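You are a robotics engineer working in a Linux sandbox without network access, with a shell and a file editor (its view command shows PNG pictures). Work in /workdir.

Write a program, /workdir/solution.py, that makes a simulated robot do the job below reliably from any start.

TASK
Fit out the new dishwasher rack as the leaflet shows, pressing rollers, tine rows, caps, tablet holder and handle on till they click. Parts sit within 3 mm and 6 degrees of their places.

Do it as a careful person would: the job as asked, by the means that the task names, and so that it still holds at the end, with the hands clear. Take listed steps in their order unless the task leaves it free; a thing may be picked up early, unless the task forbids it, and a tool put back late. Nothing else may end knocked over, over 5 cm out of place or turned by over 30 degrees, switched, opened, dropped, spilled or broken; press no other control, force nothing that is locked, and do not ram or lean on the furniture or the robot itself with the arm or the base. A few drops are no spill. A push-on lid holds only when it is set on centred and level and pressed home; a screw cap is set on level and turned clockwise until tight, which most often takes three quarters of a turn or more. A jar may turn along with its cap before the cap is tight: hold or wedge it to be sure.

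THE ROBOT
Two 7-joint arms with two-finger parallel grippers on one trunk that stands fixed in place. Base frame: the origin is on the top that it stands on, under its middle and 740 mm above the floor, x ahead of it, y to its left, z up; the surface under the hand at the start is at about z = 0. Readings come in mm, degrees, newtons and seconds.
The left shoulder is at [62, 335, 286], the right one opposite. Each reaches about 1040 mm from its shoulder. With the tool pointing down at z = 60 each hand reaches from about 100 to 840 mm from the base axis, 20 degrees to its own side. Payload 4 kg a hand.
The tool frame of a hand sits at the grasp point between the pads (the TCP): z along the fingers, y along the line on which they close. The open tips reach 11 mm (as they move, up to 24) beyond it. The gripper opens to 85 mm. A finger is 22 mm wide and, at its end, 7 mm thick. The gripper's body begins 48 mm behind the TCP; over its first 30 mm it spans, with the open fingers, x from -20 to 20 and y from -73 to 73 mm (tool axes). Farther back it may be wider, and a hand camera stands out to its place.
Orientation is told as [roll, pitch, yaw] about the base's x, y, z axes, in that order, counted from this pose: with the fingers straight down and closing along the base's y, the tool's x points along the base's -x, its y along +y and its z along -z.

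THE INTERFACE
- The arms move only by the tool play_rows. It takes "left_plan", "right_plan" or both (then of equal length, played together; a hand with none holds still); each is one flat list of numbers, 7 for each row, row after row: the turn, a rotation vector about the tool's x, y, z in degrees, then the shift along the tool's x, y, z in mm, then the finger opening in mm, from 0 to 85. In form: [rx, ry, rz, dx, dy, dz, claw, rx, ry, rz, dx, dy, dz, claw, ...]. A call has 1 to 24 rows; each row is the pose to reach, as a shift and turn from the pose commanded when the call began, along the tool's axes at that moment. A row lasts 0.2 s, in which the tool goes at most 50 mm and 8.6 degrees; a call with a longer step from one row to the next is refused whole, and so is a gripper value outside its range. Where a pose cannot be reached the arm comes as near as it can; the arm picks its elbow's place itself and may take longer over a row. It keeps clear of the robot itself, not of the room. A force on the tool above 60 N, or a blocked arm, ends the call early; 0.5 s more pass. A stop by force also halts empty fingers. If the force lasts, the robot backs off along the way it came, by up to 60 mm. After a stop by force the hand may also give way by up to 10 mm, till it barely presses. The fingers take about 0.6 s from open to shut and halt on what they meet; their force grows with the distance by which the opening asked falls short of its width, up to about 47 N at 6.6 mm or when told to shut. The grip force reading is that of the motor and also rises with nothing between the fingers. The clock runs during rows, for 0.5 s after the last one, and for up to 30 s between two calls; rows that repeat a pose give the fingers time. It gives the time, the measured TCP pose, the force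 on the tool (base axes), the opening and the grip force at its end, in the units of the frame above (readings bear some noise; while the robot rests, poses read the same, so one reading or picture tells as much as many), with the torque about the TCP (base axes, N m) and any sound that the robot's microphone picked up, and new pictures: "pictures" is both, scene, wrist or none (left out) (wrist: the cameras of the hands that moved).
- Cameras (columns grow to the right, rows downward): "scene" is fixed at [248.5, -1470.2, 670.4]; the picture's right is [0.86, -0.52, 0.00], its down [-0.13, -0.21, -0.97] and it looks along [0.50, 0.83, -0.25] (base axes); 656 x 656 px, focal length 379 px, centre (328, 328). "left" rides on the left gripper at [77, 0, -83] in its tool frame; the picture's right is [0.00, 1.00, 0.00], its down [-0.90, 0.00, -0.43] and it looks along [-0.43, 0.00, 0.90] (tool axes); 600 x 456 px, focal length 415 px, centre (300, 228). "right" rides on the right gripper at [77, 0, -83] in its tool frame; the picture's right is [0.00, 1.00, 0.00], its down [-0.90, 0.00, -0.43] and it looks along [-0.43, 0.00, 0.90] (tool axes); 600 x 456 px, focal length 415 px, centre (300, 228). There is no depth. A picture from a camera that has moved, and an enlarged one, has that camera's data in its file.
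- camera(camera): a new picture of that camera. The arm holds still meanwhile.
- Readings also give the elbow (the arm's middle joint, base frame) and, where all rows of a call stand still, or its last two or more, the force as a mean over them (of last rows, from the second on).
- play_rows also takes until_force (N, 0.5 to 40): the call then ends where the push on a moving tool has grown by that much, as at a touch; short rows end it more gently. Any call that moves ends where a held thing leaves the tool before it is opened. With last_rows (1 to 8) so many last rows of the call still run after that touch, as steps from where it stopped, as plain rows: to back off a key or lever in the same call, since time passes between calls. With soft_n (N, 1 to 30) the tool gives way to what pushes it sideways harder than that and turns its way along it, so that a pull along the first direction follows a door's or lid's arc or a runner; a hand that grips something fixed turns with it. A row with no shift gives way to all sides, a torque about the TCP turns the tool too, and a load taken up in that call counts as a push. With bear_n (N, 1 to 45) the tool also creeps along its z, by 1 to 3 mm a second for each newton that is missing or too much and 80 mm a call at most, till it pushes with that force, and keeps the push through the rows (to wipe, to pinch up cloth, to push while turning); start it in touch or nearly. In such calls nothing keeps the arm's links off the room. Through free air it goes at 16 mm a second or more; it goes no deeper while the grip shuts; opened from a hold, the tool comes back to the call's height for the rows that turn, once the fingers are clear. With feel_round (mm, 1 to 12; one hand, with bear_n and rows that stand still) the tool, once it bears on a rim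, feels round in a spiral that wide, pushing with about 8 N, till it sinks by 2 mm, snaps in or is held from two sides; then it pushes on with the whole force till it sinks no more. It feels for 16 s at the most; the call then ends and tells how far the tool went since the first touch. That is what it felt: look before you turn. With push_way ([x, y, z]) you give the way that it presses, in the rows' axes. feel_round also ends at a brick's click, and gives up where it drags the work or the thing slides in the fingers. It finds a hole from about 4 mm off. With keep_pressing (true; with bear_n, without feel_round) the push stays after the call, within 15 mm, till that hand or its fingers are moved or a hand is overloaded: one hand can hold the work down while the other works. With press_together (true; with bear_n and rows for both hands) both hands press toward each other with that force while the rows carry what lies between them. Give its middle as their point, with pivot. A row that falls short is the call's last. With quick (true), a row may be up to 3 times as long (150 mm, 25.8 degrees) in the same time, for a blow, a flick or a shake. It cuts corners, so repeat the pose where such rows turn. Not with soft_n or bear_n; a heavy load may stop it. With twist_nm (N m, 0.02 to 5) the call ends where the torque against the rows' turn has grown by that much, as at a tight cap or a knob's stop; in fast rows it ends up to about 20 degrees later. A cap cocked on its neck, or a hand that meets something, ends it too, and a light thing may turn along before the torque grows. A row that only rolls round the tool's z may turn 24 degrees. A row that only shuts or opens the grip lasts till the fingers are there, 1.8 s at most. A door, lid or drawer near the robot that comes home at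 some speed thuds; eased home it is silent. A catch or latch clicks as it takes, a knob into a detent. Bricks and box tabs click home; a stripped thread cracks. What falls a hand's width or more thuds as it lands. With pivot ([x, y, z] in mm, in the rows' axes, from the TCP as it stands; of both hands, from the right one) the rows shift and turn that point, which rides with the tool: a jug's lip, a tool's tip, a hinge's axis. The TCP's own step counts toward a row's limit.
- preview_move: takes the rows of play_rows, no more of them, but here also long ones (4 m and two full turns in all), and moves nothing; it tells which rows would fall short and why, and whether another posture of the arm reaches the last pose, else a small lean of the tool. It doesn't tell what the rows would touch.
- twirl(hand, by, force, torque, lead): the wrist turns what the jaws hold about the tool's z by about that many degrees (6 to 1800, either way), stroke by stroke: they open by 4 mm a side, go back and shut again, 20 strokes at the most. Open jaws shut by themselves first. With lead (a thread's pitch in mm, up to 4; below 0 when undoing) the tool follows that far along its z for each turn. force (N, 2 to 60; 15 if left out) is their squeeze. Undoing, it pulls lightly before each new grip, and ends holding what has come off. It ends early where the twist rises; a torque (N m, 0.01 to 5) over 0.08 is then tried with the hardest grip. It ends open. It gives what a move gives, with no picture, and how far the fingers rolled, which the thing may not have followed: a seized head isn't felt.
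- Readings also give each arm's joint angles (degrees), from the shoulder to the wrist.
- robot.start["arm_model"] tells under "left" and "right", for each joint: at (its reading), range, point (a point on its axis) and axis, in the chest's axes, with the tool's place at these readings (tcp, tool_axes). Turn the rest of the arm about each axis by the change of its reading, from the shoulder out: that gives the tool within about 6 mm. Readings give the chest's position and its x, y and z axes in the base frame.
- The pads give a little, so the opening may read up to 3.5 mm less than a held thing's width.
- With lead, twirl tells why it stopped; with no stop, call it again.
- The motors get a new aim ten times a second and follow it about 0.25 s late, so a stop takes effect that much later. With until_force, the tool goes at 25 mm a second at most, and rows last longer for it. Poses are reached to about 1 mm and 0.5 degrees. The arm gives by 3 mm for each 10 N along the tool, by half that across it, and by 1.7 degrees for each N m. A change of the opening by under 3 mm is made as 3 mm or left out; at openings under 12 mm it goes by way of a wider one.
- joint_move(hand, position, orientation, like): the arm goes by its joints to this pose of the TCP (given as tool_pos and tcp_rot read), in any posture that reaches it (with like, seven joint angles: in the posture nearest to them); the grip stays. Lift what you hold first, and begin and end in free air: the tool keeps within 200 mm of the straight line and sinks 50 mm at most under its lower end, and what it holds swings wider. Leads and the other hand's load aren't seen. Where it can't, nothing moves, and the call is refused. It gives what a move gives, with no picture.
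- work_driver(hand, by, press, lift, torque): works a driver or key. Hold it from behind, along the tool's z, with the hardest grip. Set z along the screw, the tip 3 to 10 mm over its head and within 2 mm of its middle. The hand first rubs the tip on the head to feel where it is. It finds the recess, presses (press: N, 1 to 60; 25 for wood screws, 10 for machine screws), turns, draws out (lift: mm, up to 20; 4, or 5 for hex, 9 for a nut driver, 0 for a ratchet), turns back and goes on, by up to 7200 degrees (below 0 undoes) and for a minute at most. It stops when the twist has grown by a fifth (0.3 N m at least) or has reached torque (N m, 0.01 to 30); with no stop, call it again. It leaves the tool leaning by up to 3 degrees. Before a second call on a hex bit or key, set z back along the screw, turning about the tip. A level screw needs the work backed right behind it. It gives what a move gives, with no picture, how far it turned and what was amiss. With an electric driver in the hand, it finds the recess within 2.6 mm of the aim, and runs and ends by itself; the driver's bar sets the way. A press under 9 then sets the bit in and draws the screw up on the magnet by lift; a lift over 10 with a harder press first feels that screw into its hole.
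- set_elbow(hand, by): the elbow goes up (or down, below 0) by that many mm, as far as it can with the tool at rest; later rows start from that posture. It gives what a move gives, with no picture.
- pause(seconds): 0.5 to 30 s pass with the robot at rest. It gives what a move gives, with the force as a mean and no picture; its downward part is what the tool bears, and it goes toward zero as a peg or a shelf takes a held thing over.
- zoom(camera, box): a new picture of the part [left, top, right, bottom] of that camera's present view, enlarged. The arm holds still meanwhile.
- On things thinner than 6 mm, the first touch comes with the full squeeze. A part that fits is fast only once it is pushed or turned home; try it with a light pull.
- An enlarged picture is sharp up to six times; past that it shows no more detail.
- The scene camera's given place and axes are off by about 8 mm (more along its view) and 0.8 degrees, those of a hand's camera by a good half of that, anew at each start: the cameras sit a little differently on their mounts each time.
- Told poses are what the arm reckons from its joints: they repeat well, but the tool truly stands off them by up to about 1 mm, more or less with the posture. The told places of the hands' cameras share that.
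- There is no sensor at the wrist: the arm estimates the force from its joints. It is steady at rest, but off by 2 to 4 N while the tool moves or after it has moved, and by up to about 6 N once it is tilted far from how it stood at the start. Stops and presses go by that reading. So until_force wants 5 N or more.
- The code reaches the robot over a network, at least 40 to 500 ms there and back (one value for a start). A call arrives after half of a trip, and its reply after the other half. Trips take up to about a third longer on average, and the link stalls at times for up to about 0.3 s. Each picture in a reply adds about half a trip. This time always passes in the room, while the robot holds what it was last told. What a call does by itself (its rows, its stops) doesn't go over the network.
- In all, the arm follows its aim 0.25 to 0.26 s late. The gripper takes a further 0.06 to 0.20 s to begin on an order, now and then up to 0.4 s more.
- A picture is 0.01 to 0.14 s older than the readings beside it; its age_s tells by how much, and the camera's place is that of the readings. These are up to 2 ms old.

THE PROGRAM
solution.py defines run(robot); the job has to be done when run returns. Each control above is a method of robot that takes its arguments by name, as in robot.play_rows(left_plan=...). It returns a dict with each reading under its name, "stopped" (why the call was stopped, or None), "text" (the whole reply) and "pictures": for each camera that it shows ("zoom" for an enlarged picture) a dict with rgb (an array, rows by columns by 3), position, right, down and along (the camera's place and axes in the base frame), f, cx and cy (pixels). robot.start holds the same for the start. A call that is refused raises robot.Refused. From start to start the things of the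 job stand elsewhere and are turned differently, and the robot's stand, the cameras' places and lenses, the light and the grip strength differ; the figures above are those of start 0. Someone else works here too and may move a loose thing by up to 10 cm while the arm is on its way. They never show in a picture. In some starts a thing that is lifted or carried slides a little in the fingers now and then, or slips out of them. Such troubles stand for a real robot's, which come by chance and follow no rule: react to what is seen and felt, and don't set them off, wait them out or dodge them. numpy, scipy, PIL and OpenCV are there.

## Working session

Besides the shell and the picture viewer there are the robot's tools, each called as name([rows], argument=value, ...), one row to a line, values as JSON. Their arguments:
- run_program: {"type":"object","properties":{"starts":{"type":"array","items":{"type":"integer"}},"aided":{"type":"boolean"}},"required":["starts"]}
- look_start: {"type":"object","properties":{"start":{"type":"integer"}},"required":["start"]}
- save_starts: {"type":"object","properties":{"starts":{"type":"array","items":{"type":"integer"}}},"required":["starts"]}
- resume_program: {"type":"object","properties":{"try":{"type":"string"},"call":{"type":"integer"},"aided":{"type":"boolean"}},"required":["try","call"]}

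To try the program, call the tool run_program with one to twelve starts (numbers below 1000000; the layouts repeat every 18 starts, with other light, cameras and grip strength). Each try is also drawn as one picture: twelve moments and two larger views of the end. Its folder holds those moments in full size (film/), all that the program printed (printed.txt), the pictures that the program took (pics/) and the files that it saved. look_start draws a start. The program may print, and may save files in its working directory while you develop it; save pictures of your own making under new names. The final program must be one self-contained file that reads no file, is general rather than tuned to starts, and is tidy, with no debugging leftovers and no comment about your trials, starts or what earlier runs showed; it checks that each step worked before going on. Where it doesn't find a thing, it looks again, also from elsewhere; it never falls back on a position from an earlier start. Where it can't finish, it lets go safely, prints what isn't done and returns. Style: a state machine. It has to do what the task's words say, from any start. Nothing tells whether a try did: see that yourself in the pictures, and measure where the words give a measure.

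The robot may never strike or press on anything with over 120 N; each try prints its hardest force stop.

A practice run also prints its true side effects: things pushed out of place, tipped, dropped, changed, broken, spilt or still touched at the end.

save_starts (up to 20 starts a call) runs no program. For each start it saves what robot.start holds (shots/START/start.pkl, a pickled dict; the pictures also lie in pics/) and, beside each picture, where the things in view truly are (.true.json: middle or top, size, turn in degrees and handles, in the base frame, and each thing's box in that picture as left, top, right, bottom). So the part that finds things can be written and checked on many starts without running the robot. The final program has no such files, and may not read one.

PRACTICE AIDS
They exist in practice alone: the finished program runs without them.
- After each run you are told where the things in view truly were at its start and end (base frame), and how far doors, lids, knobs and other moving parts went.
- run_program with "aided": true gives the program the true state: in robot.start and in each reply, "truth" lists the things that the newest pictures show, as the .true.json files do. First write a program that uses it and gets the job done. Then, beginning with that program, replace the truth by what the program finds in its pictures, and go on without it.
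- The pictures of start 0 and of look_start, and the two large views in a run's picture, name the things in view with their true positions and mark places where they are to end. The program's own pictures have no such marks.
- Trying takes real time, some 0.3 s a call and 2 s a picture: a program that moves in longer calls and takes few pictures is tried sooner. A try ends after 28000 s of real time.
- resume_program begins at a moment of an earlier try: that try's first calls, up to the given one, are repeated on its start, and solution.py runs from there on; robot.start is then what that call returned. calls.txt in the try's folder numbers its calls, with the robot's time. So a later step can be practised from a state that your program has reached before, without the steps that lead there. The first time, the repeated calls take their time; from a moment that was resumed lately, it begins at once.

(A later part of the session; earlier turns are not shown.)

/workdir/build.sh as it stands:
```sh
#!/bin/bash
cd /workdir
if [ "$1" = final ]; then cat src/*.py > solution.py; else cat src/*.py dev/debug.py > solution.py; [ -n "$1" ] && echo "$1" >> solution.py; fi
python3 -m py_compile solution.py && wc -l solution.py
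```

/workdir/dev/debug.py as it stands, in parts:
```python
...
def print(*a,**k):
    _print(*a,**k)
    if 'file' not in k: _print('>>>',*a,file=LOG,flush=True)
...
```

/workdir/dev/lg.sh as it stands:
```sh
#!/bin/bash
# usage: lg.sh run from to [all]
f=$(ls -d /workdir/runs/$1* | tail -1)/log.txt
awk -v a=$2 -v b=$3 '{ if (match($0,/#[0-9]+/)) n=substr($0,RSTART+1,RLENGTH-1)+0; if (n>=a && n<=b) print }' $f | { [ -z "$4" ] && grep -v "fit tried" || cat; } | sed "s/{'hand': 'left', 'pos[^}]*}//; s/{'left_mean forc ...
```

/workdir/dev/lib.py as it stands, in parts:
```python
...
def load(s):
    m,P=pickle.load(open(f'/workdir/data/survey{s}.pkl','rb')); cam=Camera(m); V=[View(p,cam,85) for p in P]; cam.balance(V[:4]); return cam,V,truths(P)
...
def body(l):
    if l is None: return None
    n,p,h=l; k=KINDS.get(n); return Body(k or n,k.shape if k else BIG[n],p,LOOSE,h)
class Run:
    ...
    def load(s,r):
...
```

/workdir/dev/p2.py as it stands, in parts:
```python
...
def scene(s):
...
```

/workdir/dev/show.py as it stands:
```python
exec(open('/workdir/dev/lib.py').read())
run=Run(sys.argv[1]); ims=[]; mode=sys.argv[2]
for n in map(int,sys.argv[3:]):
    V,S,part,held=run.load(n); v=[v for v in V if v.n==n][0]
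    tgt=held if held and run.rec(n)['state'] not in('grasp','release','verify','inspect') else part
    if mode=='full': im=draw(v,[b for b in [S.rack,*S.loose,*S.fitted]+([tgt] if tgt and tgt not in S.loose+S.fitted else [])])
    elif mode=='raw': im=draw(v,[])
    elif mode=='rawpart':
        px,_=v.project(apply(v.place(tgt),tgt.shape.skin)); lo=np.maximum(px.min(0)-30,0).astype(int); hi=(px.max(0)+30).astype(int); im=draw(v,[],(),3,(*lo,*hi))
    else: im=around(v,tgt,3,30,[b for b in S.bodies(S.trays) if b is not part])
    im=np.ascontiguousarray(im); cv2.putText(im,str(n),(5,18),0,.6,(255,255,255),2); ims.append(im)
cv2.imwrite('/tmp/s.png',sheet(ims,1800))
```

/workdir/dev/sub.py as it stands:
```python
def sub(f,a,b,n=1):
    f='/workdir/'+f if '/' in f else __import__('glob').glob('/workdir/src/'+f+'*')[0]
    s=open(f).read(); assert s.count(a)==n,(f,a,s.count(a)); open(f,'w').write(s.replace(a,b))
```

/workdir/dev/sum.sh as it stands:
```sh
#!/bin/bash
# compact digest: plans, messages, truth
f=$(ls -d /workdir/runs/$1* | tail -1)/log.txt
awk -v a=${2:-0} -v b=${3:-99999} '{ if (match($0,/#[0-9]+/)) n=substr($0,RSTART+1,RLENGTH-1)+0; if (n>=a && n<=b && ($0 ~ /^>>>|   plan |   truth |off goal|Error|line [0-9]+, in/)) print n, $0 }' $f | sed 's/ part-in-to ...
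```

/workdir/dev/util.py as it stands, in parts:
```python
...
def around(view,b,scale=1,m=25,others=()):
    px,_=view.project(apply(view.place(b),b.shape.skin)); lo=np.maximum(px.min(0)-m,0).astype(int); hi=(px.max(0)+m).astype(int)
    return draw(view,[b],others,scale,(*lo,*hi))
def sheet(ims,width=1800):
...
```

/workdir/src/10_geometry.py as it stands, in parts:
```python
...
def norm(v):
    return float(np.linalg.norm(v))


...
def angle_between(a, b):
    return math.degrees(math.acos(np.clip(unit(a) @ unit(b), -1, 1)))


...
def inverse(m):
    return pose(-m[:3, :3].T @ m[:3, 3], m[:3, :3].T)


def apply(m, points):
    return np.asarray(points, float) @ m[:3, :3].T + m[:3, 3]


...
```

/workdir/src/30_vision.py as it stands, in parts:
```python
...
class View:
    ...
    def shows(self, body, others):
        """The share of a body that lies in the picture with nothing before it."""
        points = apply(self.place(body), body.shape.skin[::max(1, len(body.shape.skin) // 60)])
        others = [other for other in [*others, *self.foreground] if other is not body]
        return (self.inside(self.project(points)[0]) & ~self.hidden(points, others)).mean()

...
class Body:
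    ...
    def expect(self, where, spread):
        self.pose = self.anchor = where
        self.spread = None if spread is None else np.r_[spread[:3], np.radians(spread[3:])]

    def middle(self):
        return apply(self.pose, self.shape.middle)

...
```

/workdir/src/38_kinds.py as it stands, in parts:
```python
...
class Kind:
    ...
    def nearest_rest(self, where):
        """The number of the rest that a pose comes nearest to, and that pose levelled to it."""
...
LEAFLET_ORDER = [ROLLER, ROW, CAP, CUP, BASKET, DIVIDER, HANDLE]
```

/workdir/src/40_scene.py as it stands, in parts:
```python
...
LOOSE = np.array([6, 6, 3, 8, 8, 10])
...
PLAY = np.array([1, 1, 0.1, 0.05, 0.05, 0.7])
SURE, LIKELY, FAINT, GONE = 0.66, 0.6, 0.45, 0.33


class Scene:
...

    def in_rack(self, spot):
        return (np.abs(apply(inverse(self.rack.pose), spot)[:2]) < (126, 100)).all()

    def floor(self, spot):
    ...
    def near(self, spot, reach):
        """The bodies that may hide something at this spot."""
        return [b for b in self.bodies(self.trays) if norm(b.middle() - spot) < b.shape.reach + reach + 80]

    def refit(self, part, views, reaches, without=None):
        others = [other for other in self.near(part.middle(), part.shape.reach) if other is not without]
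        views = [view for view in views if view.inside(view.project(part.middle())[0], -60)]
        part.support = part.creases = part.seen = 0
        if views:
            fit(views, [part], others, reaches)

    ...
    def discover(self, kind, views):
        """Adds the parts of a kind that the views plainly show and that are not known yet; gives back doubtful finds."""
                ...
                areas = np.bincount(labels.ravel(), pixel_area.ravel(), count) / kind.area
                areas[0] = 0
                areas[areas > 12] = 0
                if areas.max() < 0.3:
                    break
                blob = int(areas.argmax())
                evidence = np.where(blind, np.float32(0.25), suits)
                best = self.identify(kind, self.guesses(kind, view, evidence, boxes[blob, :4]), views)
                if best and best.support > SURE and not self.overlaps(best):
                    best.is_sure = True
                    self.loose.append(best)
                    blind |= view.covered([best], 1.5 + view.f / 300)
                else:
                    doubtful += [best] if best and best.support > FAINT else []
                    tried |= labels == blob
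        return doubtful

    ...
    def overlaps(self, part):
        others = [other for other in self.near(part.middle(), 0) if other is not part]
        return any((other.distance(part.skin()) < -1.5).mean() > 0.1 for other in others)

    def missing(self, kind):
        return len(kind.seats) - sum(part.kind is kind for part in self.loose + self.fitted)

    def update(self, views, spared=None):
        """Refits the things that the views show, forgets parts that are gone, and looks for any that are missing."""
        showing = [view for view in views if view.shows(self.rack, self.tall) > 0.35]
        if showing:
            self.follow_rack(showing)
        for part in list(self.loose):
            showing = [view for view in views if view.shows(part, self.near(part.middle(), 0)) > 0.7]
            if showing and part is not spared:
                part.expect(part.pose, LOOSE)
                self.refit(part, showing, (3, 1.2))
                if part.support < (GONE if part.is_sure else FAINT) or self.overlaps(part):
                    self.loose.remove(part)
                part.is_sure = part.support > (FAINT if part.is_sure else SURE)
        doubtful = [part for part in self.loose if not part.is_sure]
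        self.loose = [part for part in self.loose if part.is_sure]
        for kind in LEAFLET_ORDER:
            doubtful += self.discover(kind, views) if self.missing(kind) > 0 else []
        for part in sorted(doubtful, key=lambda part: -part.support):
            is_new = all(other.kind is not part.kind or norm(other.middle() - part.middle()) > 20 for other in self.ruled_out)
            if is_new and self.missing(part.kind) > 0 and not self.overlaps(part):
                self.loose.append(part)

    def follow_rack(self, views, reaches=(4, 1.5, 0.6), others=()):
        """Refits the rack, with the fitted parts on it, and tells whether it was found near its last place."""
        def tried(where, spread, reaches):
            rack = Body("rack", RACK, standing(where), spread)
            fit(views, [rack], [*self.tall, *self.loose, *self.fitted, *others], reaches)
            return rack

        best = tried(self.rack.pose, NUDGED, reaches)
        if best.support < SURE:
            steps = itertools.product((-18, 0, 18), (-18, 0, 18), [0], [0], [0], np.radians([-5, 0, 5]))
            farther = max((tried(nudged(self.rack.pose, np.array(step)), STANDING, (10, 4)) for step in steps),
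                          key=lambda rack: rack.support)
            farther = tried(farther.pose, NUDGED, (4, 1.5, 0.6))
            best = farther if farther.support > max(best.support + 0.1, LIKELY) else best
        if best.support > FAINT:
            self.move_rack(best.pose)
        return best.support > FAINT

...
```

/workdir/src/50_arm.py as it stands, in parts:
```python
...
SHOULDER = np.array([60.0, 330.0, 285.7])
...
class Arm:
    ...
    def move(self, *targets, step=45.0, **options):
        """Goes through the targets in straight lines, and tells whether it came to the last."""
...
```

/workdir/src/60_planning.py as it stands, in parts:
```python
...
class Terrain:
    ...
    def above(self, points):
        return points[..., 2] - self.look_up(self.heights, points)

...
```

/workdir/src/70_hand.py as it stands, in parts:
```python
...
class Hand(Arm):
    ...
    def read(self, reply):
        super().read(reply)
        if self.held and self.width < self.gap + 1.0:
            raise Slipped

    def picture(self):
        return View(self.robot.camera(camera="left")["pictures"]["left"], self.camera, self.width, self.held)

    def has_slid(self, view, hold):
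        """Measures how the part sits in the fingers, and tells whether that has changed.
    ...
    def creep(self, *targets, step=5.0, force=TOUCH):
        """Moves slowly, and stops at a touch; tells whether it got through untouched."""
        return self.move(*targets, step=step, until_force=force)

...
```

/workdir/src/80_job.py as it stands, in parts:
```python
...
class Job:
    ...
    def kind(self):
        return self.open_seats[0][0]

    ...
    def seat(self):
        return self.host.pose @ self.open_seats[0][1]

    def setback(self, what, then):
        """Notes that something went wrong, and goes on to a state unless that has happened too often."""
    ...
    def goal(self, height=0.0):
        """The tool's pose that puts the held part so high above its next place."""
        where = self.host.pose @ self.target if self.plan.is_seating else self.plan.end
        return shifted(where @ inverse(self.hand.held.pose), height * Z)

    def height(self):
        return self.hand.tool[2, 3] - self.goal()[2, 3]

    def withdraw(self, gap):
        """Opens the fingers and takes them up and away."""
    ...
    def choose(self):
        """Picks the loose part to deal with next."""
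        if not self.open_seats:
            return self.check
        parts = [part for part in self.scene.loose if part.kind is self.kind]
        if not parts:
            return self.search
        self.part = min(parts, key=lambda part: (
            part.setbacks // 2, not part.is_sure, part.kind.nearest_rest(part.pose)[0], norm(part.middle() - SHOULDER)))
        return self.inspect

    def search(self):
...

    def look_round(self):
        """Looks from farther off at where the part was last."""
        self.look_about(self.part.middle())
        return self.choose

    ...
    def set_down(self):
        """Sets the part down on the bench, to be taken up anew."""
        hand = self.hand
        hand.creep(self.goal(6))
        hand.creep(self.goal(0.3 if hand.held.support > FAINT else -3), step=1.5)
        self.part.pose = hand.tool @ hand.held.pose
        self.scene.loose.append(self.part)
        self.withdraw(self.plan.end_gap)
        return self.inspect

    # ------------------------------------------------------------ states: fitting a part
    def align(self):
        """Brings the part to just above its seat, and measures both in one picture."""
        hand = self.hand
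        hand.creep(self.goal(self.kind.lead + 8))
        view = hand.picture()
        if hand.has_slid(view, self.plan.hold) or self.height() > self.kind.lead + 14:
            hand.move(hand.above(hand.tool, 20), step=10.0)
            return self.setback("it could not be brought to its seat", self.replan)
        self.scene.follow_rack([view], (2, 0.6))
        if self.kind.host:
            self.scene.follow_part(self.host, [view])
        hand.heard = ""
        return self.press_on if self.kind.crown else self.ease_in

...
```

```bash
cd /workdir && dev/lg.sh 032_start36 47 80; dev/lg.sh 032_start36 390 424
```

```text
 #47 play u15 n=4 p[760.5 406.9 41.3] F[ 1.5 -1.1 0. ] w68.0/51 
== carry #47 t=130 cpu=24
 #48 play n=3 p[760.5 407. 125.1] F[ 0.5 -1.7 -1.4] w68.0/50 
 #49 join n=0 p[618.6 281.3 125.1] F[ 2.6 -1.8 -0.2] w68.0/51 
 #50 join n=0 p[398.7 238.1 124.4] F[ 0.3 -3.5 -0.4] w68.0/51 
 #51 play u7 n=8 p[398.2 237.7 92.6] F[ 2.1 -1.9 -1.5] w68.0/51 
 #52 camera
 fit held roller clip sup 0.70 n161 d[-0.3 0.2 0.1 0.1 -1.9 0.2] at[-2.8 0.3 6.6] 
 fit follow rack sup 0.69 n321 d[-0.1 0.1 -0.2 0. -0. -0.1] at[462. 394. 43.8] 
== align #52 t=140 cpu=24
 #53 play u7 n=11 p[399.5 238. 43.9] F[ 1.6 -1.5 -1. ] w68.0/51 
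 #54 camera
 fit held roller clip sup 0.65 n162 d[-0.2 0.3 -0.1 -0.1 -2.1 0.1] at[-2.7 0.3 6.4] 
 fit follow rack sup 0.59 n91 d[ 0.1 -0.2 0.1 0. -0.1 -0.1] at[462. 393.8 44.1] 
 fit follow rack sup 0.62 n91 d[ 0.1 0.1 0. 0. -0.1 -0. ] at[462. 393.7 44. ] 
== press_on #54 t=143 cpu=25
 #55 play n=3 p[398.8 238. 38.4] F[ 1.7 -3.2 2. ] w68.0/51 
 #56 play u7 n=12 p[399.1 237.8 34.3] F[ 0.5 -1.5 -0.3] w68.0/51 TOUCH row 6
 #57 play n=2 p[399.1 237.8 34.3] F[-1.6 -2.8 7. ] w68.0/51 
 #58 play n=2 p[399. 237.8 34.3] F[-0.8 -2.6 11.4] w68.0/51 
 #59 play n=2 p[399. 237.8 34.2] F[-1.7 -2.4 16.2] w68.0/51 
 #60 play n=2 p[399. 237.8 34.2] F[-2.3 -2.2 18.7] w68.0/51 
 #61 play n=2 p[397.3 238.9 31.1] F[-0.6 -1.9 0.9] w68.0/50 
== judge #61 t=154 cpu=25
 #62 camera
 fit held roller clip sup 0.63 n161 d[-0. 0.3 -0.3 -0.2 -0.8 0.1] at[-2.9 0.3 6.3] 
 fit follow rack sup 0.53 n42 d[ 0.7 1.4 -0.4 0. -0. -0.3] at[462.8 395.1 43.6] 
 fit follow rack sup 0.67 n13 d[ 0.4 0.2 -0.3 0. -0.1 0.1] at[473.1 404.3 43.7] 
 off goal j [-11.6 -10.1 6.2 -1. 1.2 0. ] 
== retry #62 t=154 cpu=25
 #63 play n=5 p[397.5 238.6 62.3] F[ 2.5 -1.7 0.6] w68.0/51 
>>> roller clip: it did not go on its seat
== replan #63 t=157 cpu=25
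== carry #63 t=157 cpu=26
 #64 play n=3 p[397.1 238.7 124.7] F[ 1. -1.2 -2.6] w68.0/51 
 #65 join n=0 p[409. 248.9 124.6] F[ 0. -2.5 -1.5] w68.0/51 
 #66 play u7 n=8 p[408.6 249. 91.9] F[ 1.3 -0.5 -0.3] w68.0/50 
 #67 camera
 fit held roller clip sup 0.72 n163 d[-0. 0.4 -0.3 -0.2 -1.1 0. ] at[-2.8 0.3 6.2] 
 fit follow rack sup 0.38 n302 d[ 0. 2.1 -0.1 0.1 -0.2 0.2] at[473.1 406.4 43.9] 
 fit follow rack sup 0.71 n353 d[ 0.1 -0.1 -0.1 -0. -0. -0.1] at[462. 394.9 43.9] 
== align #67 t=162 cpu=27
 #68 play u7 n=12 p[398.2 239.5 43.2] F[ 1.6 -1. 0.2] w68.0/50 
 #69 camera
 fit held roller clip sup 0.67 n162 d[-0.1 0.3 -0.3 -0.2 -1.3 0.1] at[-2.8 0.3 6.2] 
 fit follow rack sup 0.64 n82 d[ 0.1 -0.2 0.1 -0. -0.1 -0.1] at[462.1 394.7 44.1] 
 fit follow rack sup 0.64 n82 d[ 0.3 0.1 0.1 -0. -0.1 -0.2] at[462.1 394.7 44.1] 
== press_on #69 t=166 cpu=27
 #70 play n=2 p[397.6 239.6 38.4] F[ 1.6 -2.5 0.5] w68.0/51 
 #71 play n=2 p[397.6 239.5 38.6] F[ 1.7 -2.6 0.4] w68.0/50 
 #72 play u7 n=12 p[397.9 239. 33.7] F[ 0.6 -1.4 0.5] w68.0/51 TOUCH row 6
 #73 play {'bear_n': 12.0, 'feel_round': 4.0, 'push_way': [0.10279253678724683, 0.0017360830423535645, 0.9947013020985307]} n=2 p[397. 238.7 26.7] F[ 1.1 -0.5 1.4] w68.0/52 {'stopped': 'stop
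 #74 play n=2 p[397.1 238.8 26.5] F[-0.1 -0.7 8.2] w68.0/51 
 #75 play n=2 p[397.1 238.8 26.4] F[-1.8 -2.1 13.4] w68.0/51 
 #76 play n=2 p[397.1 238.8 26.4] F[-1. -2.1 15.4] w68.0/51 
 #77 play n=2 p[397.1 238.8 26.5] F[ 1.5 -0.7 5.8] w68.0/51 
== judge #77 t=180 cpu=27
 #78 camera
 fit held roller clip sup 0.66 n162 d[-0. 0.3 -0.3 -0.2 -0.7 0.1] at[-2.9 0.2 6.2] 
 fit follow rack sup 0.50 n34 d[-0.3 0.8 -0.1 -0. -0. -0. ] at[461.9 395.5 43.9] 
 fit follow rack sup 0.62 n14 d[ 1.3 -2.1 0.1 -0. 0. 0.3] at[474.6 404.1 44.1] 
 off goal j [-14.3 -9.5 0.9 0.1 -0.4 -0.2] 
== retry #78 t=180 cpu=28
 #79 play n=5 p[396. 239.3 60.9] F[-0.1 -2.4 -0.4] w68.0/50 
>>> roller clip: it did not go on its seat
== put_aside #79 t=183 cpu=28
== carry #79 t=183 cpu=28
 #80 play n=3 p[396.2 239.5 124.4] F[ 0.7 -1.9 0. ] w68.0/51 
 #390 play u7 n=6 p[517.7 549. 128.2] F[ 2.2 -2. -1.5] w16.8/44 
 #391 camera
 fit held roller clip sup 0.81 n137 d[ 2.1 0.1 0.5 0.1 1.5 -0.3] at[ 0.3 0.1 31.8] 
 fit follow rack sup 0.75 n208 d[-0.2 -0.7 -0.3 0. 0.1 -0. ] at[461.2 394.2 43.7] 
== align #391 t=874 cpu=62
 #392 play u7 n=13 p[517.5 547.9 68.9] F[ 1.7 -1.9 0.6] w16.8/44 
 #393 camera
 fit held roller clip sup 0.77 n137 d[ 2.1 0.2 0.5 0.1 1.1 -0.2] at[ 0.4 0.2 31.8] 
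 fit follow rack sup 0.54 n33 d[ 0.1 -0. -0.2 -0.1 -0. 0. ] at[461.2 394.2 43.8] 
 fit follow rack sup 0.51 n31 d[-2.3 1.9 -0.2 -0. 0.1 -0.1] at[461.7 385.2 43.8] 
== press_on #393 t=879 cpu=63
 #394 play n=3 p[516.1 547.2 64.2] F[ 2.4 -1.7 -1.2] w16.8/43 
 #395 play n=2 p[516.8 548.4 64.4] F[ 2.4 -2. -2.2] w16.8/43 
 #396 play n=2 p[516.2 547.2 62.8] F[ 2.2 -0.7 -1.5] w16.8/43 
 #397 play u7 n=12 p[517.1 547.5 51.8] F[ 1.5 -1.1 -0.5] w16.8/44 TOUCH row 12
 #398 play n=2 p[517.5 547.6 51.7] F[ 0.1 -1.9 4.5] w16.8/43 
 #399 play n=2 p[517.6 547.8 51.6] F[-1.4 -2.6 8.4] w16.8/43 
 #400 play n=2 p[517.5 547.8 51.6] F[-1.2 -3.3 11.6] w16.8/43 
 #401 play n=2 p[517.5 547.7 51.5] F[-1.4 -2.4 13.2] w16.8/43 
 #402 play n=2 p[517.5 547.7 51.5] F[-2. -2.6 14.9] w16.8/44 
 #403 play n=2 p[517.2 547.7 51.6] F[ 2.3 -1.3 5.4] w16.8/43 
 #404 play n=2 p[516.9 547.5 51.7] F[ 3. -1.1 2.6] w16.8/43 
== judge #404 t=895 cpu=63
 #405 camera
 fit held roller clip sup 0.72 n134 d[ 2.4 0.1 0.9 0.1 3.1 -0.2] at[ 0.1 0.1 32.2] 
 fit follow rack sup 0.51 n28 d[-0.8 -0.6 -0.5 -0. 0.1 -0.2] at[460.6 393.6 43.5] 
 fit follow rack sup 0.83 n23 d[-0.7 -0.5 -0.6 -0.2 0.1 0.6] at[470.5 373.9 43.4] 
 off goal j [-10.4 19.3 1.5 1.6 -1.7 0.1] 
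== retry #405 t=895 cpu=64
 #406 play n=9 p[515.9 546.7 123.1] F[ 2.3 -1.9 -2. ] w16.8/44 
>>> roller clip: it did not go on its seat
== replan #406 t=898 cpu=64
== carry #406 t=898 cpu=64
 #407 play n=2 p[516. 547.3 149.9] F[ 3.4 -1.8 -0.7] w16.8/43 
 #408 join n=0 p[527.4 528.9 150.6] F[ 1.7 -2.5 -1.3] w16.8/44 
 #409 play u7 n=8 p[527.2 527.4 118. ] F[ 2. -1.7 -1. ] w16.8/44 
 #410 camera
 fit held roller clip sup 0.83 n136 d[ 2.3 0.1 0.7 0.2 2.1 -0.2] at[ 0.3 0.1 32. ] 
 fit follow rack sup 0.23 n247 d[ 0.9 1.6 -0.1 -0.1 0. 0.5] at[471.3 375.4 43.9] 
 fit follow rack sup 0.73 n289 d[ 0.1 0.1 0. -0. 0. -0. ] at[460.2 392.5 44. ] 
== align #410 t=904 cpu=65
 #411 play u7 n=12 p[515.3 546.4 69.2] F[ 1.9 -4. -1.4] w16.8/43 
 #412 camera
 fit held roller clip sup 0.78 n136 d[ 2.5 0.2 0.5 0. 2.7 -0.4] at[ 0.4 0.1 31.8] 
 fit follow rack sup 0.49 n41 d[-0.4 -0.1 0.2 -0.1 0.1 -0.1] at[459.9 392.5 44.2] 
 fit follow rack sup 0.49 n42 d[ 0.8 -0.3 0.2 -0.1 0.1 0.3] at[459.8 392.6 44.2] 
== press_on #412 t=908 cpu=66
 #413 play n=3 p[515.5 547.5 63.9] F[-0.3 0.1 0.8] w16.8/43 
 #414 play n=2 p[515.4 547.6 64.1] F[ 0.4 -0.7 0.1] w16.8/44 
 #415 play n=2 p[515. 546.2 64.1] F[ 1.7 -2.2 -0.8] w16.8/44 
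 #416 play u7 n=12 p[515.7 546.6 51.6] F[ 1.5 -1.7 4.4] w16.8/43 
 #417 play n=2 p[515.7 546.8 51.5] F[ 0.9 -2.5 9.4] w16.8/44 
 #418 play n=2 p[515.7 546.8 51.5] F[-0.4 -3.1 13.3] w16.8/44 
 #419 play n=2 p[515.7 546.8 51.5] F[-0.4 -3.1 13.2] w16.8/44 
 #420 play n=2 p[515.7 546.8 51.4] F[-1. -3.4 15.1] w16.8/44 
 #421 play n=2 p[515.7 546.7 51.6] F[ 1.6 -1.3 7.5] w16.8/43 
 #422 play n=2 p[515.6 546.6 51.6] F[ 2.8 -0.8 3.7] w16.8/44 
== judge #422 t=924 cpu=66
 #423 camera
 fit held roller clip sup 0.77 n120 d[ 2.5 0.1 0.9 0.2 3.4 -0.2] at[ 0.1 0.1 32.2] 
 fit follow rack sup 0.59 n28 d[-0.7 -0.7 -0.6 -0. 0. 0. ] at[459.1 391.8 43.4] 
 fit follow rack sup 0.80 n23 d[-1.2 1.4 -0.1 -0.1 0.1 -0.6] at[458.6 382.8 43.9] 
 off goal j [ 1.5 8.8 0.4 0.7 -0.7 -0.3] 
== retry #423 t=924 cpu=66
 #424 play n=9 p[515. 546.5 122.7] F[ 1.6 0.1 -2.1] w16.8/43 
>>> roller clip: it did not go on its seat
== put_aside #424 t=927 cpu=66
== carry #424 t=927 cpu=67
```

```bash
cd /workdir && python3 - <<'E'
exec(open('dev/sub.py').read())
sub('40','''        if best.support < SURE:
            steps''','''        if best.support < SURE and best.seen > PLENTY:
            steps''')
sub('40','''                          key=lambda rack: rack.support)
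''','''                          key=lambda rack: rack.support * min(rack.seen, PLENTY))
''')
sub('40','''            best = farther if farther.support > max(best.support + 0.1, LIKELY) else best
''','''            best = farther if farther.support > max(best.support + 0.1, LIKELY) and farther.seen > PLENTY else best
''')
sub('40','''SURE, LIKELY, FAINT, GONE = 0.66, 0.6, 0.45, 0.33
''','''SURE, LIKELY, FAINT, GONE = 0.66, 0.6, 0.45, 0.33
PLENTY = 120
''')
sub('40','''    def in_rack(self, spot):
        return (np.abs(apply(inverse(self.rack.pose), spot)[:2]) < (126, 100)).all()
''','''    def in_rack(self, spot, margins=(0, 0)):
        return bool((np.abs(apply(inverse(self.rack.pose), spot)[:2]) < np.add((126, 100), margins)).all())

    def is_in_the_way(self, part):
        """Whether a loose part lies on the rack or so near it that it may block a seat."""
        return self.in_rack(part.middle(), (60, 20))
''')
sub('80','''        self.part = min(parts, key=lambda part: (
            part.setbacks // 2, not part.is_sure, part.kind.nearest_rest(part.pose)[0], norm(part.middle() - SHOULDER)))
''','''        self.part = min(parts, key=lambda part: (
            part.setbacks // 2, not part.is_sure, not self.scene.is_in_the_way(part),
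            part.kind.nearest_rest(part.pose)[0], norm(part.middle() - SHOULDER)))
''')
sub('80','''        self.withdraw(self.plan.end_gap)
        return self.inspect
''','''        self.withdraw(self.plan.end_gap)
        return self.choose if any(map(self.scene.is_in_the_way, self.scene.loose)) and self.part.setbacks else self.inspect
''')
sub('80','''        hand.creep(self.goal(self.kind.lead + 8))
        view = hand.picture()
        if hand.has_slid(view, self.plan.hold) or self.height() > self.kind.lead + 14:
            hand.move(hand.above(hand.tool, 20), step=10.0)
            return self.setback("it could not be brought to its seat", self.replan)
''','''        hand.creep(self.goal(self.kind.lead + 8))
        if self.height() > self.kind.lead + 14:
            raise Blocked
        view = hand.picture()
        if hand.has_slid(view, self.plan.hold):
            hand.move(hand.above(hand.tool, 20), step=10.0)
            return self.setback("it slid in the fingers", self.replan)
''')
E
dev/sum.sh 032_start45 | grep -n "met something" | cut -c1-1200; dev/sum.sh 032_start49 | grep "has moved" | cut -c1-900
```

```text
15:>>> fitted a prong cap;997 T cap [-0.5 0.3 -0.6] 0 mine 0 [77.0, 96.0];1006 T divider [86.3 35.6 -31.4] 0 mine 0 [4.0, 86.0];1006 plan S2.4 h0 37u/0>37u/0 g46,44;1018 >>> tablet holder: the fingers met something;1027 T divider [84.2 34.7 -31.2] 0 mine 0 [4.0, 86.0];1027 plan S2.4 h0 37u/0>37u/0 g46,44;1038 >>> tablet holder: the fingers met something;1046 T divider [82.3 34.5 -31.5] 0 mine 0 [4.0, 86.0];1046 plan S4.6 h0 37u/0>37u/0 g46,42;1057 >>> tablet holder: the fingers met something;1065 T divider [81.2 33.5 -31.3] 0 mine 0 [4.0, 86.0];1065 plan S4.6 h0 37u/0>37u/0 g46,42;1076 >>> tablet holder: the fingers met something;1084 T divider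 [80.1 33.5 -31.1] 0 mine 0 [4.0, 86.0];1084 plan S4.6 h0 37u/0>37u/0 g46,42;1095 >>> tablet holder: the fingers met something;1104 T divider [77.4 31.6 -31.4] 0 mine 0 [4.0, 86.0];1104 plan S4.6 h0 37u/0>37u/0 g46,42;1115 >>> tablet holder: the fingers met something;1123 T divider [76.4 30.5 -31.4] 0 mine 0 [4.0, 86.0];1123 plan S4.6 h0 37u/0>37u/0 g46,46;1153 off goal j [0. -0.1 7.4 -0. -0.2 0.] ;1166 T clip [-49.3 -33.6 10.3] 0 mine 0 [3.0, 36.0];1183 
>>> fitted a cutlery divider;1251 T divider [-0.4 -0.3 0.2] 0 mine 0 [14.0, 96.0];1261 T handle [-0.2 0.1 -0.4] 90 mine 90 [0.0, 17.0];1261 plan r1:22.4 h2 44d/0>44d/0 g28,28;1266 >>> handle: it has moved;1276 T handle [-0.2 -0.1 -0.3] 90 mine 90 [0.0, 17.0];1276 plan r1:22.4 h2 44d/0>44d/0 g28,28;1280 >>> handle: it has moved;1291 T handle [-0.1 -0.1 -0.2] 90 mine 90 [0.0, 17.0];1291 plan r1:23.5 h1 37d/0>37d/0 g85,85;1322 T handle [-0.2 -0.4 -0.6] 90 mine 90 [4.0, 21.0];1322 plan r0:13.1 h1 52u/0>37d/0 g85,85;1357 T handle [0. 0.3 -0.3] 0 mine 0 [4.0, 26.0];1357 plan S0.6 h0 7d/0>7d/0 g22,22;1388 off goal j [0.4 0.5 1.3 0.1 -0.1 -0.2] ;1398 T handle [-0.2 -0.1 -0.2] 0 mine 1 [53.0, 75.0];1415 
```

```bash
cd /workdir && dev/lg.sh 032_start45 1000 1020; python3 dev/show.py 032_start45 full 1003 1006 1010 2>&1 | tail -1
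```

```text
 #1000 play u7 n=9 p[880.4 563.7 93.1] F[-0.1 2.6 1.6] w85.1/0 
 #1001 camera
 #1002 play n=2 p[879.8 563.6 133.3] F[0.4 2. 0.9] w85.1/0 
 #1003 join n=0 p[872.3 566.2 128.2] F[0.2 0.4 1.3] w85.1/0 
 #1004 join n=0 p[867. 564.1 146.4] F[0. 1.8 0.7] w85.1/0 
 #1005 play u7 n=13 p[865.6 563.5 86.2] F[0. 2.7 0.6] w85.1/0 
 #1006 camera
 fit level tablet holder sup 0.96 n176 d[-0. -0. 0. -0. -0. 0.] at[908.4 615.7 13.5] 
 fit level tablet holder sup 0.96 n176 d[-0. -0. -0.2 0. 0. 0. ] at[908.3 615.6 13.6] 
 truth cutlery divider [ 86.3 35.6 -31.4] 0 mine 0 [4.0, 86.0]
== prepare #1006 t=2012 cpu=126
 plan S2.4 h0 37u/0>37u/0 g46,44 part-in-tool [-2.5 -0. 23.3] pick [896.5 612.5 33.8] place [548.1 403.7 43.9]
== grasp #1006 t=2012 cpu=128
 #1007 play n=3 p[865.4 564. 151.5] F[-1.4 1.4 1.2] w85.1/0 
 #1008 join n=0 p[867.8 580.1 135.1] F[-0.3 1.9 0.8] w85.1/0 
 #1009 join n=0 p[896.1 612.5 124. ] F[0.1 2.6 1.4] w85.1/0 
 #1010 play u7 n=8 p[896.6 612.8 94. ] F[-0.2 1.6 1. ] w85.1/0 
 #1011 camera
 fit grasp tablet holder sup 0.95 n60 d[-0.1 -0. 0.5 0. -0.1 -0. ] at[908.2 615.6 14.1] 
 #1012 play n=1 p[896.7 612.8 94.5] F[-0.2 1.5 1. ] w46.4/0 
 #1013 play u7 n=9 p[896.6 612.2 58.4] F[-0.4 1.8 0.7] w46.4/0 
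 #1014 play u7 n=8 p[897.1 612.1 46.7] F[0.9 1.6 1.3] w46.4/0 TOUCH row 6
 #1015 play n=1 p[897. 612.3 47.2] F[0.9 1.6 1.2] w46.4/0 
 #1016 play n=5 p[896.7 612.8 72.1] F[0.2 2.1 1.8] w46.4/0 
 #1017 play n=3 p[897.2 611.9 107. ] F[0.2 2.3 1.1] w46.4/0 
 #1018 play n=1 p[897.1 612. 106.7] F[0.2 2.3 1.1] w85.1/0 
>>> tablet holder: the fingers met something
== inspect #1018 t=2039 cpu=128
 #1019 play n=2 p[896.8 611.9 131.4] F[-0.3 2.8 0.8] w85.1/0 
 #1020 join n=0 p[852.5 637.1 155.2] F[-0.5 2.2 1.1] w85.1/0 
IndexError: list index out of range
```

```bash
cd /workdir && python3 dev/show.py 032_start45 full 1001 1006 1011; grep "^    #10[2-9][0-9] \|^    #11[0-3][0-9] " runs/032_start45/log.txt | grep "play {'until" | grep "n=8" | grep stopped | cut -c1-90
```

```text
    #1034 play {'until_force': 7.0} n=8 p[897.8 613.1  44.7] F[-0.5  2.   1.8] w46.4/0 {'s
    #1053 play {'until_force': 7.0} n=8 p[902.3 614.2  47.7] F[0.1 2.5 0.6] w46.4/0 {'stop
    #1072 play {'until_force': 7.0} n=8 p[901.5 614.2  46.1] F[-1.2  2.1  1.3] w46.4/0 {'s
    #1091 play {'until_force': 7.0} n=8 p[903.4 612.7  44.2] F[-0.9  2.4  2.4] w46.4/0 {'s
    #1111 play {'until_force': 7.0} n=8 p[902.1 614.   43.2] F[-0.2  2.1  1.8] w46.4/0 {'s
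```

View /tmp/s.png

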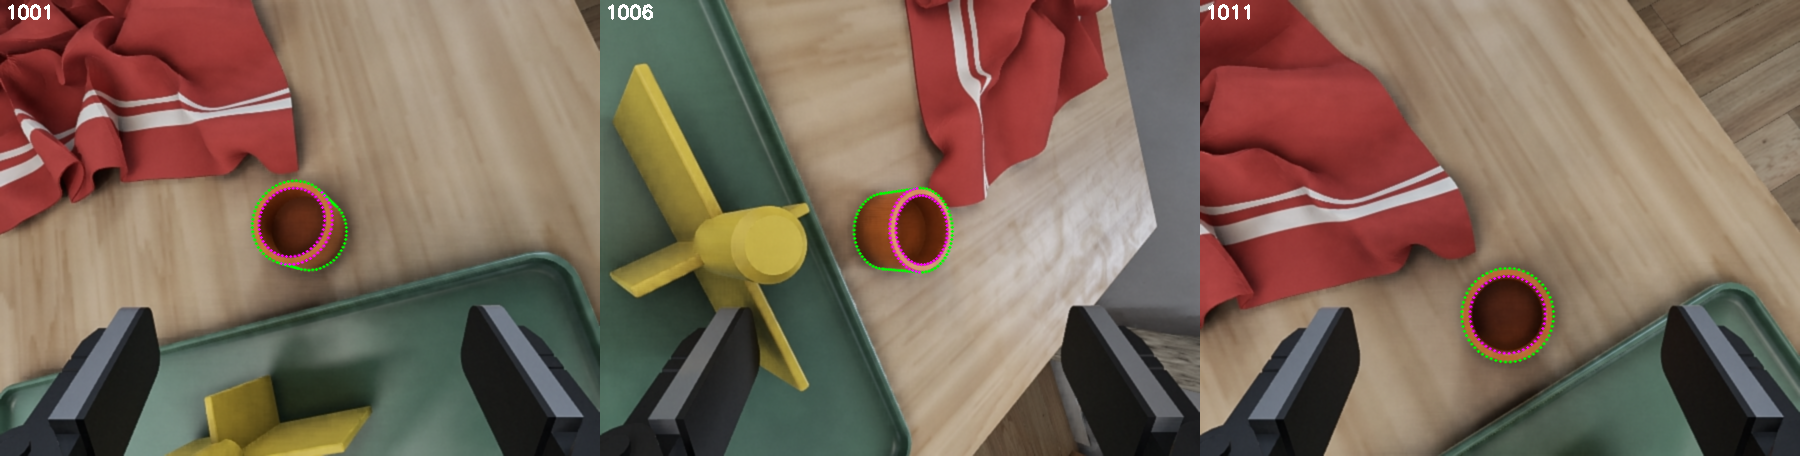

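```bash
cd /workdir && cat > dev/w5.py <<'E'
exec(open('/workdir/dev/lib.py').read())
run=Run(sys.argv[1]); last=None
for r in run.R:
    cur=[(body(b).middle().round().tolist(),round(angle_between(b[1][:3,2],Z))) for b in r['loose'] if b[0]==sys.argv[2]]
    if cur!=last: print(r['state'],r['n'],cur)
    last=cur
E
python3 dev/w5.py 032_start45 "cutlery divider"; grep "divider sup" runs/032_start45/log.txt | head -20 | cut -c1-150
```

```text
survey 23 [([723.0, 588.0, 45.0], 0)]
inspect 1192 [([831.0, 580.0, 44.0], 1)]
inspect 1239 [([830.0, 580.0, 45.0], 0)]
grasp 1251 []
      fit update cutlery divider sup 0.02 n170 d[ 1.3 -6.  -0.9 -5.2 -1.2 -1.8] at[723.3 586.2  44. ] 
      fit tried cutlery divider sup 0.98 n233 d[-0.7  0.1  0.8  0.  -0.6  0.4] at[829.9 580.1  45.1] z[-0.  0.  1.] hol []
      fit tried cutlery divider sup 0.98 n233 d[-0.  -0.2  0.1 -0.  -0.1 -0.6] at[829.9 580.1  45.1] z[-0.  0.  1.] hol []
      fit tried cutlery divider sup 0.98 n233 d[ 0.7  0.5  0.1 -0.  -0.1 -0.6] at[829.9 580.1  45.1] z[-0.  0.  1.] hol []
      fit tried cutlery divider sup 0.33 n262 d[-1.1  0.2 -6.8 -0.  -2.1 -0.4] at[830.3 580.2  38.3] z[ 0. -0. -1.] hol []
      fit tried cutlery divider sup 0.34 n263 d[-1.4 -0.1 -6.9  0.3 -2.6 -0.3] at[830.3 580.2  38.2] z[ 0.  0. -1.] hol []
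      fit tried cutlery divider sup 0.32 n255 d[-1.   0.1 -6.8  0.1 -2.1 -0.5] at[830.4 580.3  38.4] z[ 0.  0. -1.] hol []
      fit tried cutlery divider sup 0.98 n233 d[-2.  -0.1  6.8  0.   2.1  0.4] at[829.9 580.1  45.1] z[-0.  0.  1.] hol []
      fit tried cutlery divider sup 0.98 n233 d[-2.3 -0.4  6.8 -0.3  2.6  0.3] at[829.9 580.1  45.1] z[-0.  0.  1.] hol []
      fit tried cutlery divider sup 0.98 n233 d[-2.  -0.2  6.7 -0.1  2.1  0.4] at[829.9 580.1  45.1] z[-0.  0.  1.] hol []
      fit level cutlery divider sup 0.98 n233 d[-0. -0. -0.  0.  0.  0.] at[829.9 580.1  45.1] 
      fit level cutlery divider sup 0.98 n233 d[ 0.  -0.   0.1 -0.  -0.   0. ] at[829.9 580.1  45.1] 
      fit grasp cutlery divider sup 0.95 n77 d[-0.1 -0.   0.  -0.1  0.   0. ] at[829.8 580.1  45.1] 
      fit held cutlery divider sup 0.87 n59 d[-0.3  0.2  0.3  0.2  0.2  0.1] at[-11.2   0.3  48.6] 
      fit held cutlery divider sup 0.90 n59 d[-0.2  0.2  0.2  0.2  0.3  0.1] at[-11.1   0.3  48.5] 
      fit verify cutlery divider sup 0.86 n18 d[ 1.1  0.3  1.   0.3 -0.2  0. ] at[501.5 482.5  54.9] 
      fit is_home cutlery divider sup 0.89 n24 d[ 0.4 -0.2 -0.2 -0.2 -0.2  0. ] at[501.9 482.5  54.6] 
```

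```bash
cd /workdir && cat > dev/w6.py <<'E'
exec(open('/workdir/dev/lib.py').read())
ims=[]
for d in sys.argv[2:]:
    run=Run(d); t0=time.process_time(); out=[]; N=0
    for r in run.R:
        if r['state'] not in('inspect','look_round') or not r['views']: continue
        V,S,part,held=run.load(r); N+=1
        for k in LEAFLET_ORDER:
            old=[b for b in S.loose if b.kind is k]
            if not old or S.missing(k)>0: continue
            S.discover(k,V)
            for b in [b for b in S.loose if b.kind is k and b not in old]:
                out.append((r['n'],k.name[-6:],round(b.support,2),b.seen,round(min(norm(b.middle()-o.middle()) for o in old)),b.middle().round().tolist()))
                v=max(V,key=lambda v:v.shows(b,[])); im=np.ascontiguousarray(around(v,b,1,30)); 
                if im.size: cv2.putText(im,'%s:%d'%(d[-2:],r['n']),(2,12),0,.4,(255,255,255),1); ims.append(im)
    print(d,N,'%.0fs'%(time.process_time()-t0),out,flush=True)
cv2.imwrite(sys.argv[1],sheet(ims,1500))
E
(timeout 560 python3 dev/w6.py /tmp/a.png 032_start45 032_start36 032_start38 032_start41 032_start42 032_start43 032_start48 032_start49 > /tmp/a.txt 2>&1 &) ; timeout 560 python3 dev/w6.py /tmp/b.png 031_start19 031_start22 031_start26 031_start28 031_start29 031_start32 031_start33 031_start35; sleep 20; cat /tmp/a.txt
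```

```text
031_start19 28 16s [(383, 'ne row', 0.77, 70, 350, [148.0, 424.0, 29.0])]
031_start22 24 14s [(100, 'ng cap', 0.72, 20, 744, [922.0, 685.0, 7.0]), (100, 'ng cap', 0.75, 18, 740, [901.0, 703.0, 8.0]), (100, 'ng cap', 0.8, 12, 739, [885.0, 717.0, 11.0]), (239, 'ng cap', 0.79, 24, 720, [928.0, 648.0, 10.0]), (239, 'ng cap', 0.74, 17, 743, [856.0, 749.0, 12.0]), (239, 'ng cap', 0.81, 17, 763, [777.0, 832.0, 10.0]), (239, 'ng cap', 0.79, 16, 735, [920.0, 676.0, 12.0]), (239, 'ng cap', 0.76, 19, 755, [800.0, 808.0, 10.0]), (239, 'ng cap', 0.75, 17, 740, [900.0, 702.0, 7.0]), (239, 'ng cap', 0.85, 17, 737, [881.0, 719.0, 12.0])]
031_start26 26 14s [(270, 'r clip', 0.71, 12, 223, [329.0, 73.0, 22.0])]
031_start28 23 13s [(32, 'ng cap', 0.86, 18, 735, [929.0, 648.0, 7.0]), (280, 'ng cap', 0.8, 41, 746, [789.0, 818.0, 8.0]), (280, 'ng cap', 0.67, 29, 755, [822.0, 801.0, 7.0]), (280, 'ng cap', 0.79, 16, 747, [840.0, 774.0, 9.0]), (280, 'ng cap', 0.86, 22, 742, [855.0, 752.0, 10.0])]
031_start29 30 17s [(69, 'ng cap', 0.69, 27, 722, [933.0, 648.0, 5.0]), (69, 'ng cap', 0.75, 17, 723, [916.0, 665.0, 11.0]), (170, 'ng cap', 0.7, 26, 724, [937.0, 648.0, 9.0]), (170, 'ng cap', 0.83, 15, 773, [905.0, 737.0, 7.0]), (491, 'ng cap', 0.87, 20, 5, [450.0, 49.0, 10.0])]
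031_start32 23 13s [(34, 'ng cap', 0.86, 18, 694, [932.0, 650.0, 7.0]), (92, 'ng cap', 0.71, 15, 713, [929.0, 683.0, 7.0]), (92, 'ng cap', 0.83, 15, 718, [888.0, 729.0, 7.0])]
031_start33 27 14s [(97, 'ng cap', 0.68, 20, 738, [905.0, 698.0, 7.0]), (97, 'ng cap', 0.84, 16, 747, [888.0, 726.0, 8.0]), (339, 'ne row', 0.68, 108, 347, [128.0, 420.0, 25.0]), (402, 'ng cap', 0.89, 25, 5, [423.0, 12.0, 12.0]), (464, 'ne row', 0.73, 104, 456, [110.0, 423.0, 26.0])]
031_start35 23 14s [(270, 'ng cap', 0.86, 18, 725, [783.0, 825.0, 8.0]), (617, 'ng cap', 0.84, 17, 722, [859.0, 757.0, 10.0])]
032_start45 32 21s [(65, 'ivider', 0.95, 80, 100, [822.0, 580.0, 45.0]), (103, 'ivider', 0.97, 157, 100, [822.0, 580.0, 45.0]), (209, 'ivider', 0.93, 109, 100, [822.0, 580.0, 45.0]), (282, 'ng cap', 0.86, 18, 756, [802.0, 812.0, 8.0]), (282, 'ivider', 0.92, 143, 100, [822.0, 580.0, 45.0]), (1006, 'ivider', 0.97, 150, 100, [822.0, 580.0, 45.0]), (1027, 'ivider', 0.97, 135, 102, [824.0, 581.0, 45.0]), (1046, 'ivider', 0.96, 135, 103, [826.0, 581.0, 45.0]), (1065, 'ivider', 0.96, 136, 104, [827.0, 581.0, 45.0]), (1084, 'ivider', 0.97, 138, 105, [828.0, 582.0, 45.0]), (1104, 'ivider', 0.96, 166, 108, [831.0, 584.0, 45.0]), (1123, 'ivider', 0.97, 150, 109, [832.0, 585.0, 45.0])]
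032_start36 38 29s [(34, 'ng cap', 0.72, 25, 689, [932.0, 650.0, 7.0]), (208, 'ne row', 0.67, 33, 812, [962.0, 547.0, 8.0]), (598, 'ne row', 0.9, 66, 594, [441.0, 692.0, 25.0]), (915, 'ng cap', 0.68, 19, 758, [983.0, 699.0, 10.0]), (915, 'ng cap', 0.8, 19, 811, [868.0, 835.0, 7.0]), (915, 'ng cap', 0.87, 28, 752, [834.0, 787.0, 12.0])]
032_start38 27 16s []
032_start41 27 14s [(75, 'ng cap', 0.86, 19, 679, [924.0, 642.0, 12.0]), (213, 'ng cap', 0.81, 13, 738, [959.0, 689.0, 10.0])]
032_start42 25 14s [(34, 'ng cap', 0.83, 15, 831, [1004.0, 721.0, 7.0])]
032_start43 32 19s [(282, 'ng cap', 0.88, 23, 723, [930.0, 648.0, 9.0]), (282, 'ng cap', 0.68, 15, 719, [900.0, 688.0, 11.0]), (282, 'ng cap', 0.72, 12, 726, [918.0, 674.0, 13.0]), (598, 'ne row', 0.77, 92, 35, [78.0, 406.0, 26.0])]
032_start48 27 14s []
```

```bash
cd /workdir && python3 - <<'E'
exec(open('dev/sub.py').read())
sub('40','''                if best and best.support > SURE and not self.overlaps(best):
''','''                if best and best.support > SURE and self.showing(best, views) and not self.overlaps(best):
''')
sub('40','''    def refit(self, part, views, reaches, without=None):''','''    def showing(self, part, views):
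        """Those of the views that show most of a part."""
        return [view for view in views if view.shows(part, self.near(part.middle(), 0)) > 0.7]

    def refit(self, part, views, reaches, without=None):''')
sub('40','''        """Refits the things that the views show, forgets parts that are gone, and looks for any that are missing."""
        showing = [view for view in views if view.shows(self.rack, self.tall) > 0.35]
        if showing:
            self.follow_rack(showing)
        for part in list(self.loose):
            showing = [view for view in views if view.shows(part, self.near(part.middle(), 0)) > 0.7]
            if showing and part is not spared:
                part.expect(part.pose, LOOSE)
                self.refit(part, showing, (3, 1.2))
                if part.support < (GONE if part.is_sure else FAINT) or self.overlaps(part):
                    self.loose.remove(part)
                part.is_sure = part.support > (FAINT if part.is_sure else SURE)
        doubtful = [part for part in self.loose if not part.is_sure]
        self.loose = [part for part in self.loose if part.is_sure]
        for kind in LEAFLET_ORDER:
            doubtful += self.discover(kind, views) if self.missing(kind) > 0 else []
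''','''        """Refits the things that the views show, forgets parts that are gone, and looks for any that may have moved."""
        showing, unseen = [view for view in views if view.shows(self.rack, self.tall) > 0.35], []
        if showing:
            self.follow_rack(showing)
        for part in [part for part in self.loose if part is not spared]:
            showing = self.showing(part, views)
            if showing:
                part.expect(part.pose, LOOSE)
                self.refit(part, showing, (3, 1.2))
                if part.support < (GONE if part.is_sure else FAINT) or self.overlaps(part):
                    self.loose.remove(part)
                part.is_sure = part.support > (FAINT if part.is_sure else SURE)
            else:
                unseen.append(part)
        doubtful = [part for part in self.loose if not part.is_sure]
        self.loose = [part for part in self.loose if part.is_sure]
        for kind in LEAFLET_ORDER:
            known, elsewhere = len(self.loose), [part for part in unseen if part.kind is kind]
            doubtful += self.discover(kind, views) if self.missing(kind) > 0 or elsewhere else []
            for new in sorted(self.loose[known:], key=lambda part: part.support):
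                if self.missing(kind) < 0:
                    moved = [part for part in self.loose if part in elsewhere and norm(part.middle() - new.middle()) < MOVED]
                    self.loose.remove(min(moved, key=lambda part: norm(part.middle() - new.middle()), default=new))
''')
sub('40','PLENTY = 120\n','PLENTY, MOVED = 120, 115.0\n')
E
cat > dev/w7.py <<'E'
exec(open('/workdir/dev/lib.py').read())
for d in sys.argv[1:]:
    run=Run(d); t0=time.process_time(); out=[]; N=0
    for r in run.R:
        if r['state'] not in('inspect','look_round','survey') or not r['views']: continue
        V,S,part,held=run.load(r); N+=1
        for b in S.loose: b.is_sure=True
        old=list(S.loose)
        if r['state']=='survey': S.loose=[]
        S.update(V,part)
        f=lambda A,B:[(b.kind.name[-6:],round(b.support,2),b.is_sure,b.middle().round().tolist()) for b in A if not any(o.kind is b.kind and norm(o.middle()-b.middle())<8 for o in B)]
        if f(old,S.loose) or f(S.loose,old): out.append((r['n'],'-',f(old,S.loose),'+',f(S.loose,old)))
        if r['state']=='survey': out.append((len(S.loose),sum(b.is_sure for b in S.loose)))
    print(d,N,'%.0fs'%(time.process_time()-t0),str(out).replace('.0','')[:700],flush=True)
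E
(timeout 560 python3 dev/w7.py 032_start45 032_start36 032_start38 032_start41 032_start42 032_start43 032_start48 032_start49 > /tmp/a.txt 2>&1 &) ; timeout 560 python3 dev/w7.py 031_start19 031_start22 031_start26 031_start28 031_start29 031_start32 031_start33 031_start35; sleep 45; cat /tmp/a.txt
```

```text
031_start19 29 26s [(18, 18)]
031_start22 25 22s [(18, 17)]
031_start26 27 26s [(18, 18)]
031_start28 24 20s [(18, 18)]
031_start29 31 26s [(18, 17), (1261, '-', [], '+', [('ivider', 0.97, True, [391, 82, 44])])]
031_start32 24 22s [(18, 18), (549, '-', [('ng cap', 0, True, [447, 49, 10])], '+', [('ng cap', 0.92, True, [473, 84, 11])])]
031_start33 28 23s [(18, 18), (1242, '-', [], '+', [('handle', 0.97, True, [543, 210, 9])])]
031_start35 24 25s [(18, 18)]
032_start45 33 32s [(18, 18), (103, '-', [('ivider', 0, True, [723, 588, 45])], '+', [('ivider', 0.97, True, [822, 580, 45])]), (209, '-', [('ivider', 0, True, [723, 588, 45])], '+', [('ivider', 0.93, True, [822, 580, 45])]), (282, '-', [('ivider', 0, True, [723, 588, 45])], '+', [('ivider', 0.92, True, [822, 580, 45])]), (1006, '-', [('ivider', 0, True, [723, 588, 45])], '+', [('ivider', 0.97, True, [822, 580, 45])]), (1084, '-', [('ivider', 0, True, [723, 588, 45])], '+', [('ivider', 0.97, True, [828, 582, 45])]), (1104, '-', [('ivider', 0, True, [723, 588, 45])], '+', [('ivider', 0.96, True, [831, 584, 45])]), (1123, '-', [('ivider', 0, True, [723, 588, 45])], '+', [('ivider', 0.97, True, [832, 585, 45])])]
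032_start36 39 34s [(18, 18)]
032_start38 28 23s [(18, 18), (48, '-', [], '+', [('r clip', 0.72, True, [751, 456, 20])])]
032_start41 28 21s [(18, 18)]
032_start42 26 24s [(18, 18)]
032_start43 33 32s [(18, 18)]
032_start48 28 24s [(18, 18)]
032_start49 33 29s [(18, 18), (688, '-', [], '+', [('ng cap', 0.96, True, [402, 54, 11])])]
```

```bash
cd /workdir && ./build.sh "ONLY=[ROW]"
```

```text
2310 solution.py
```

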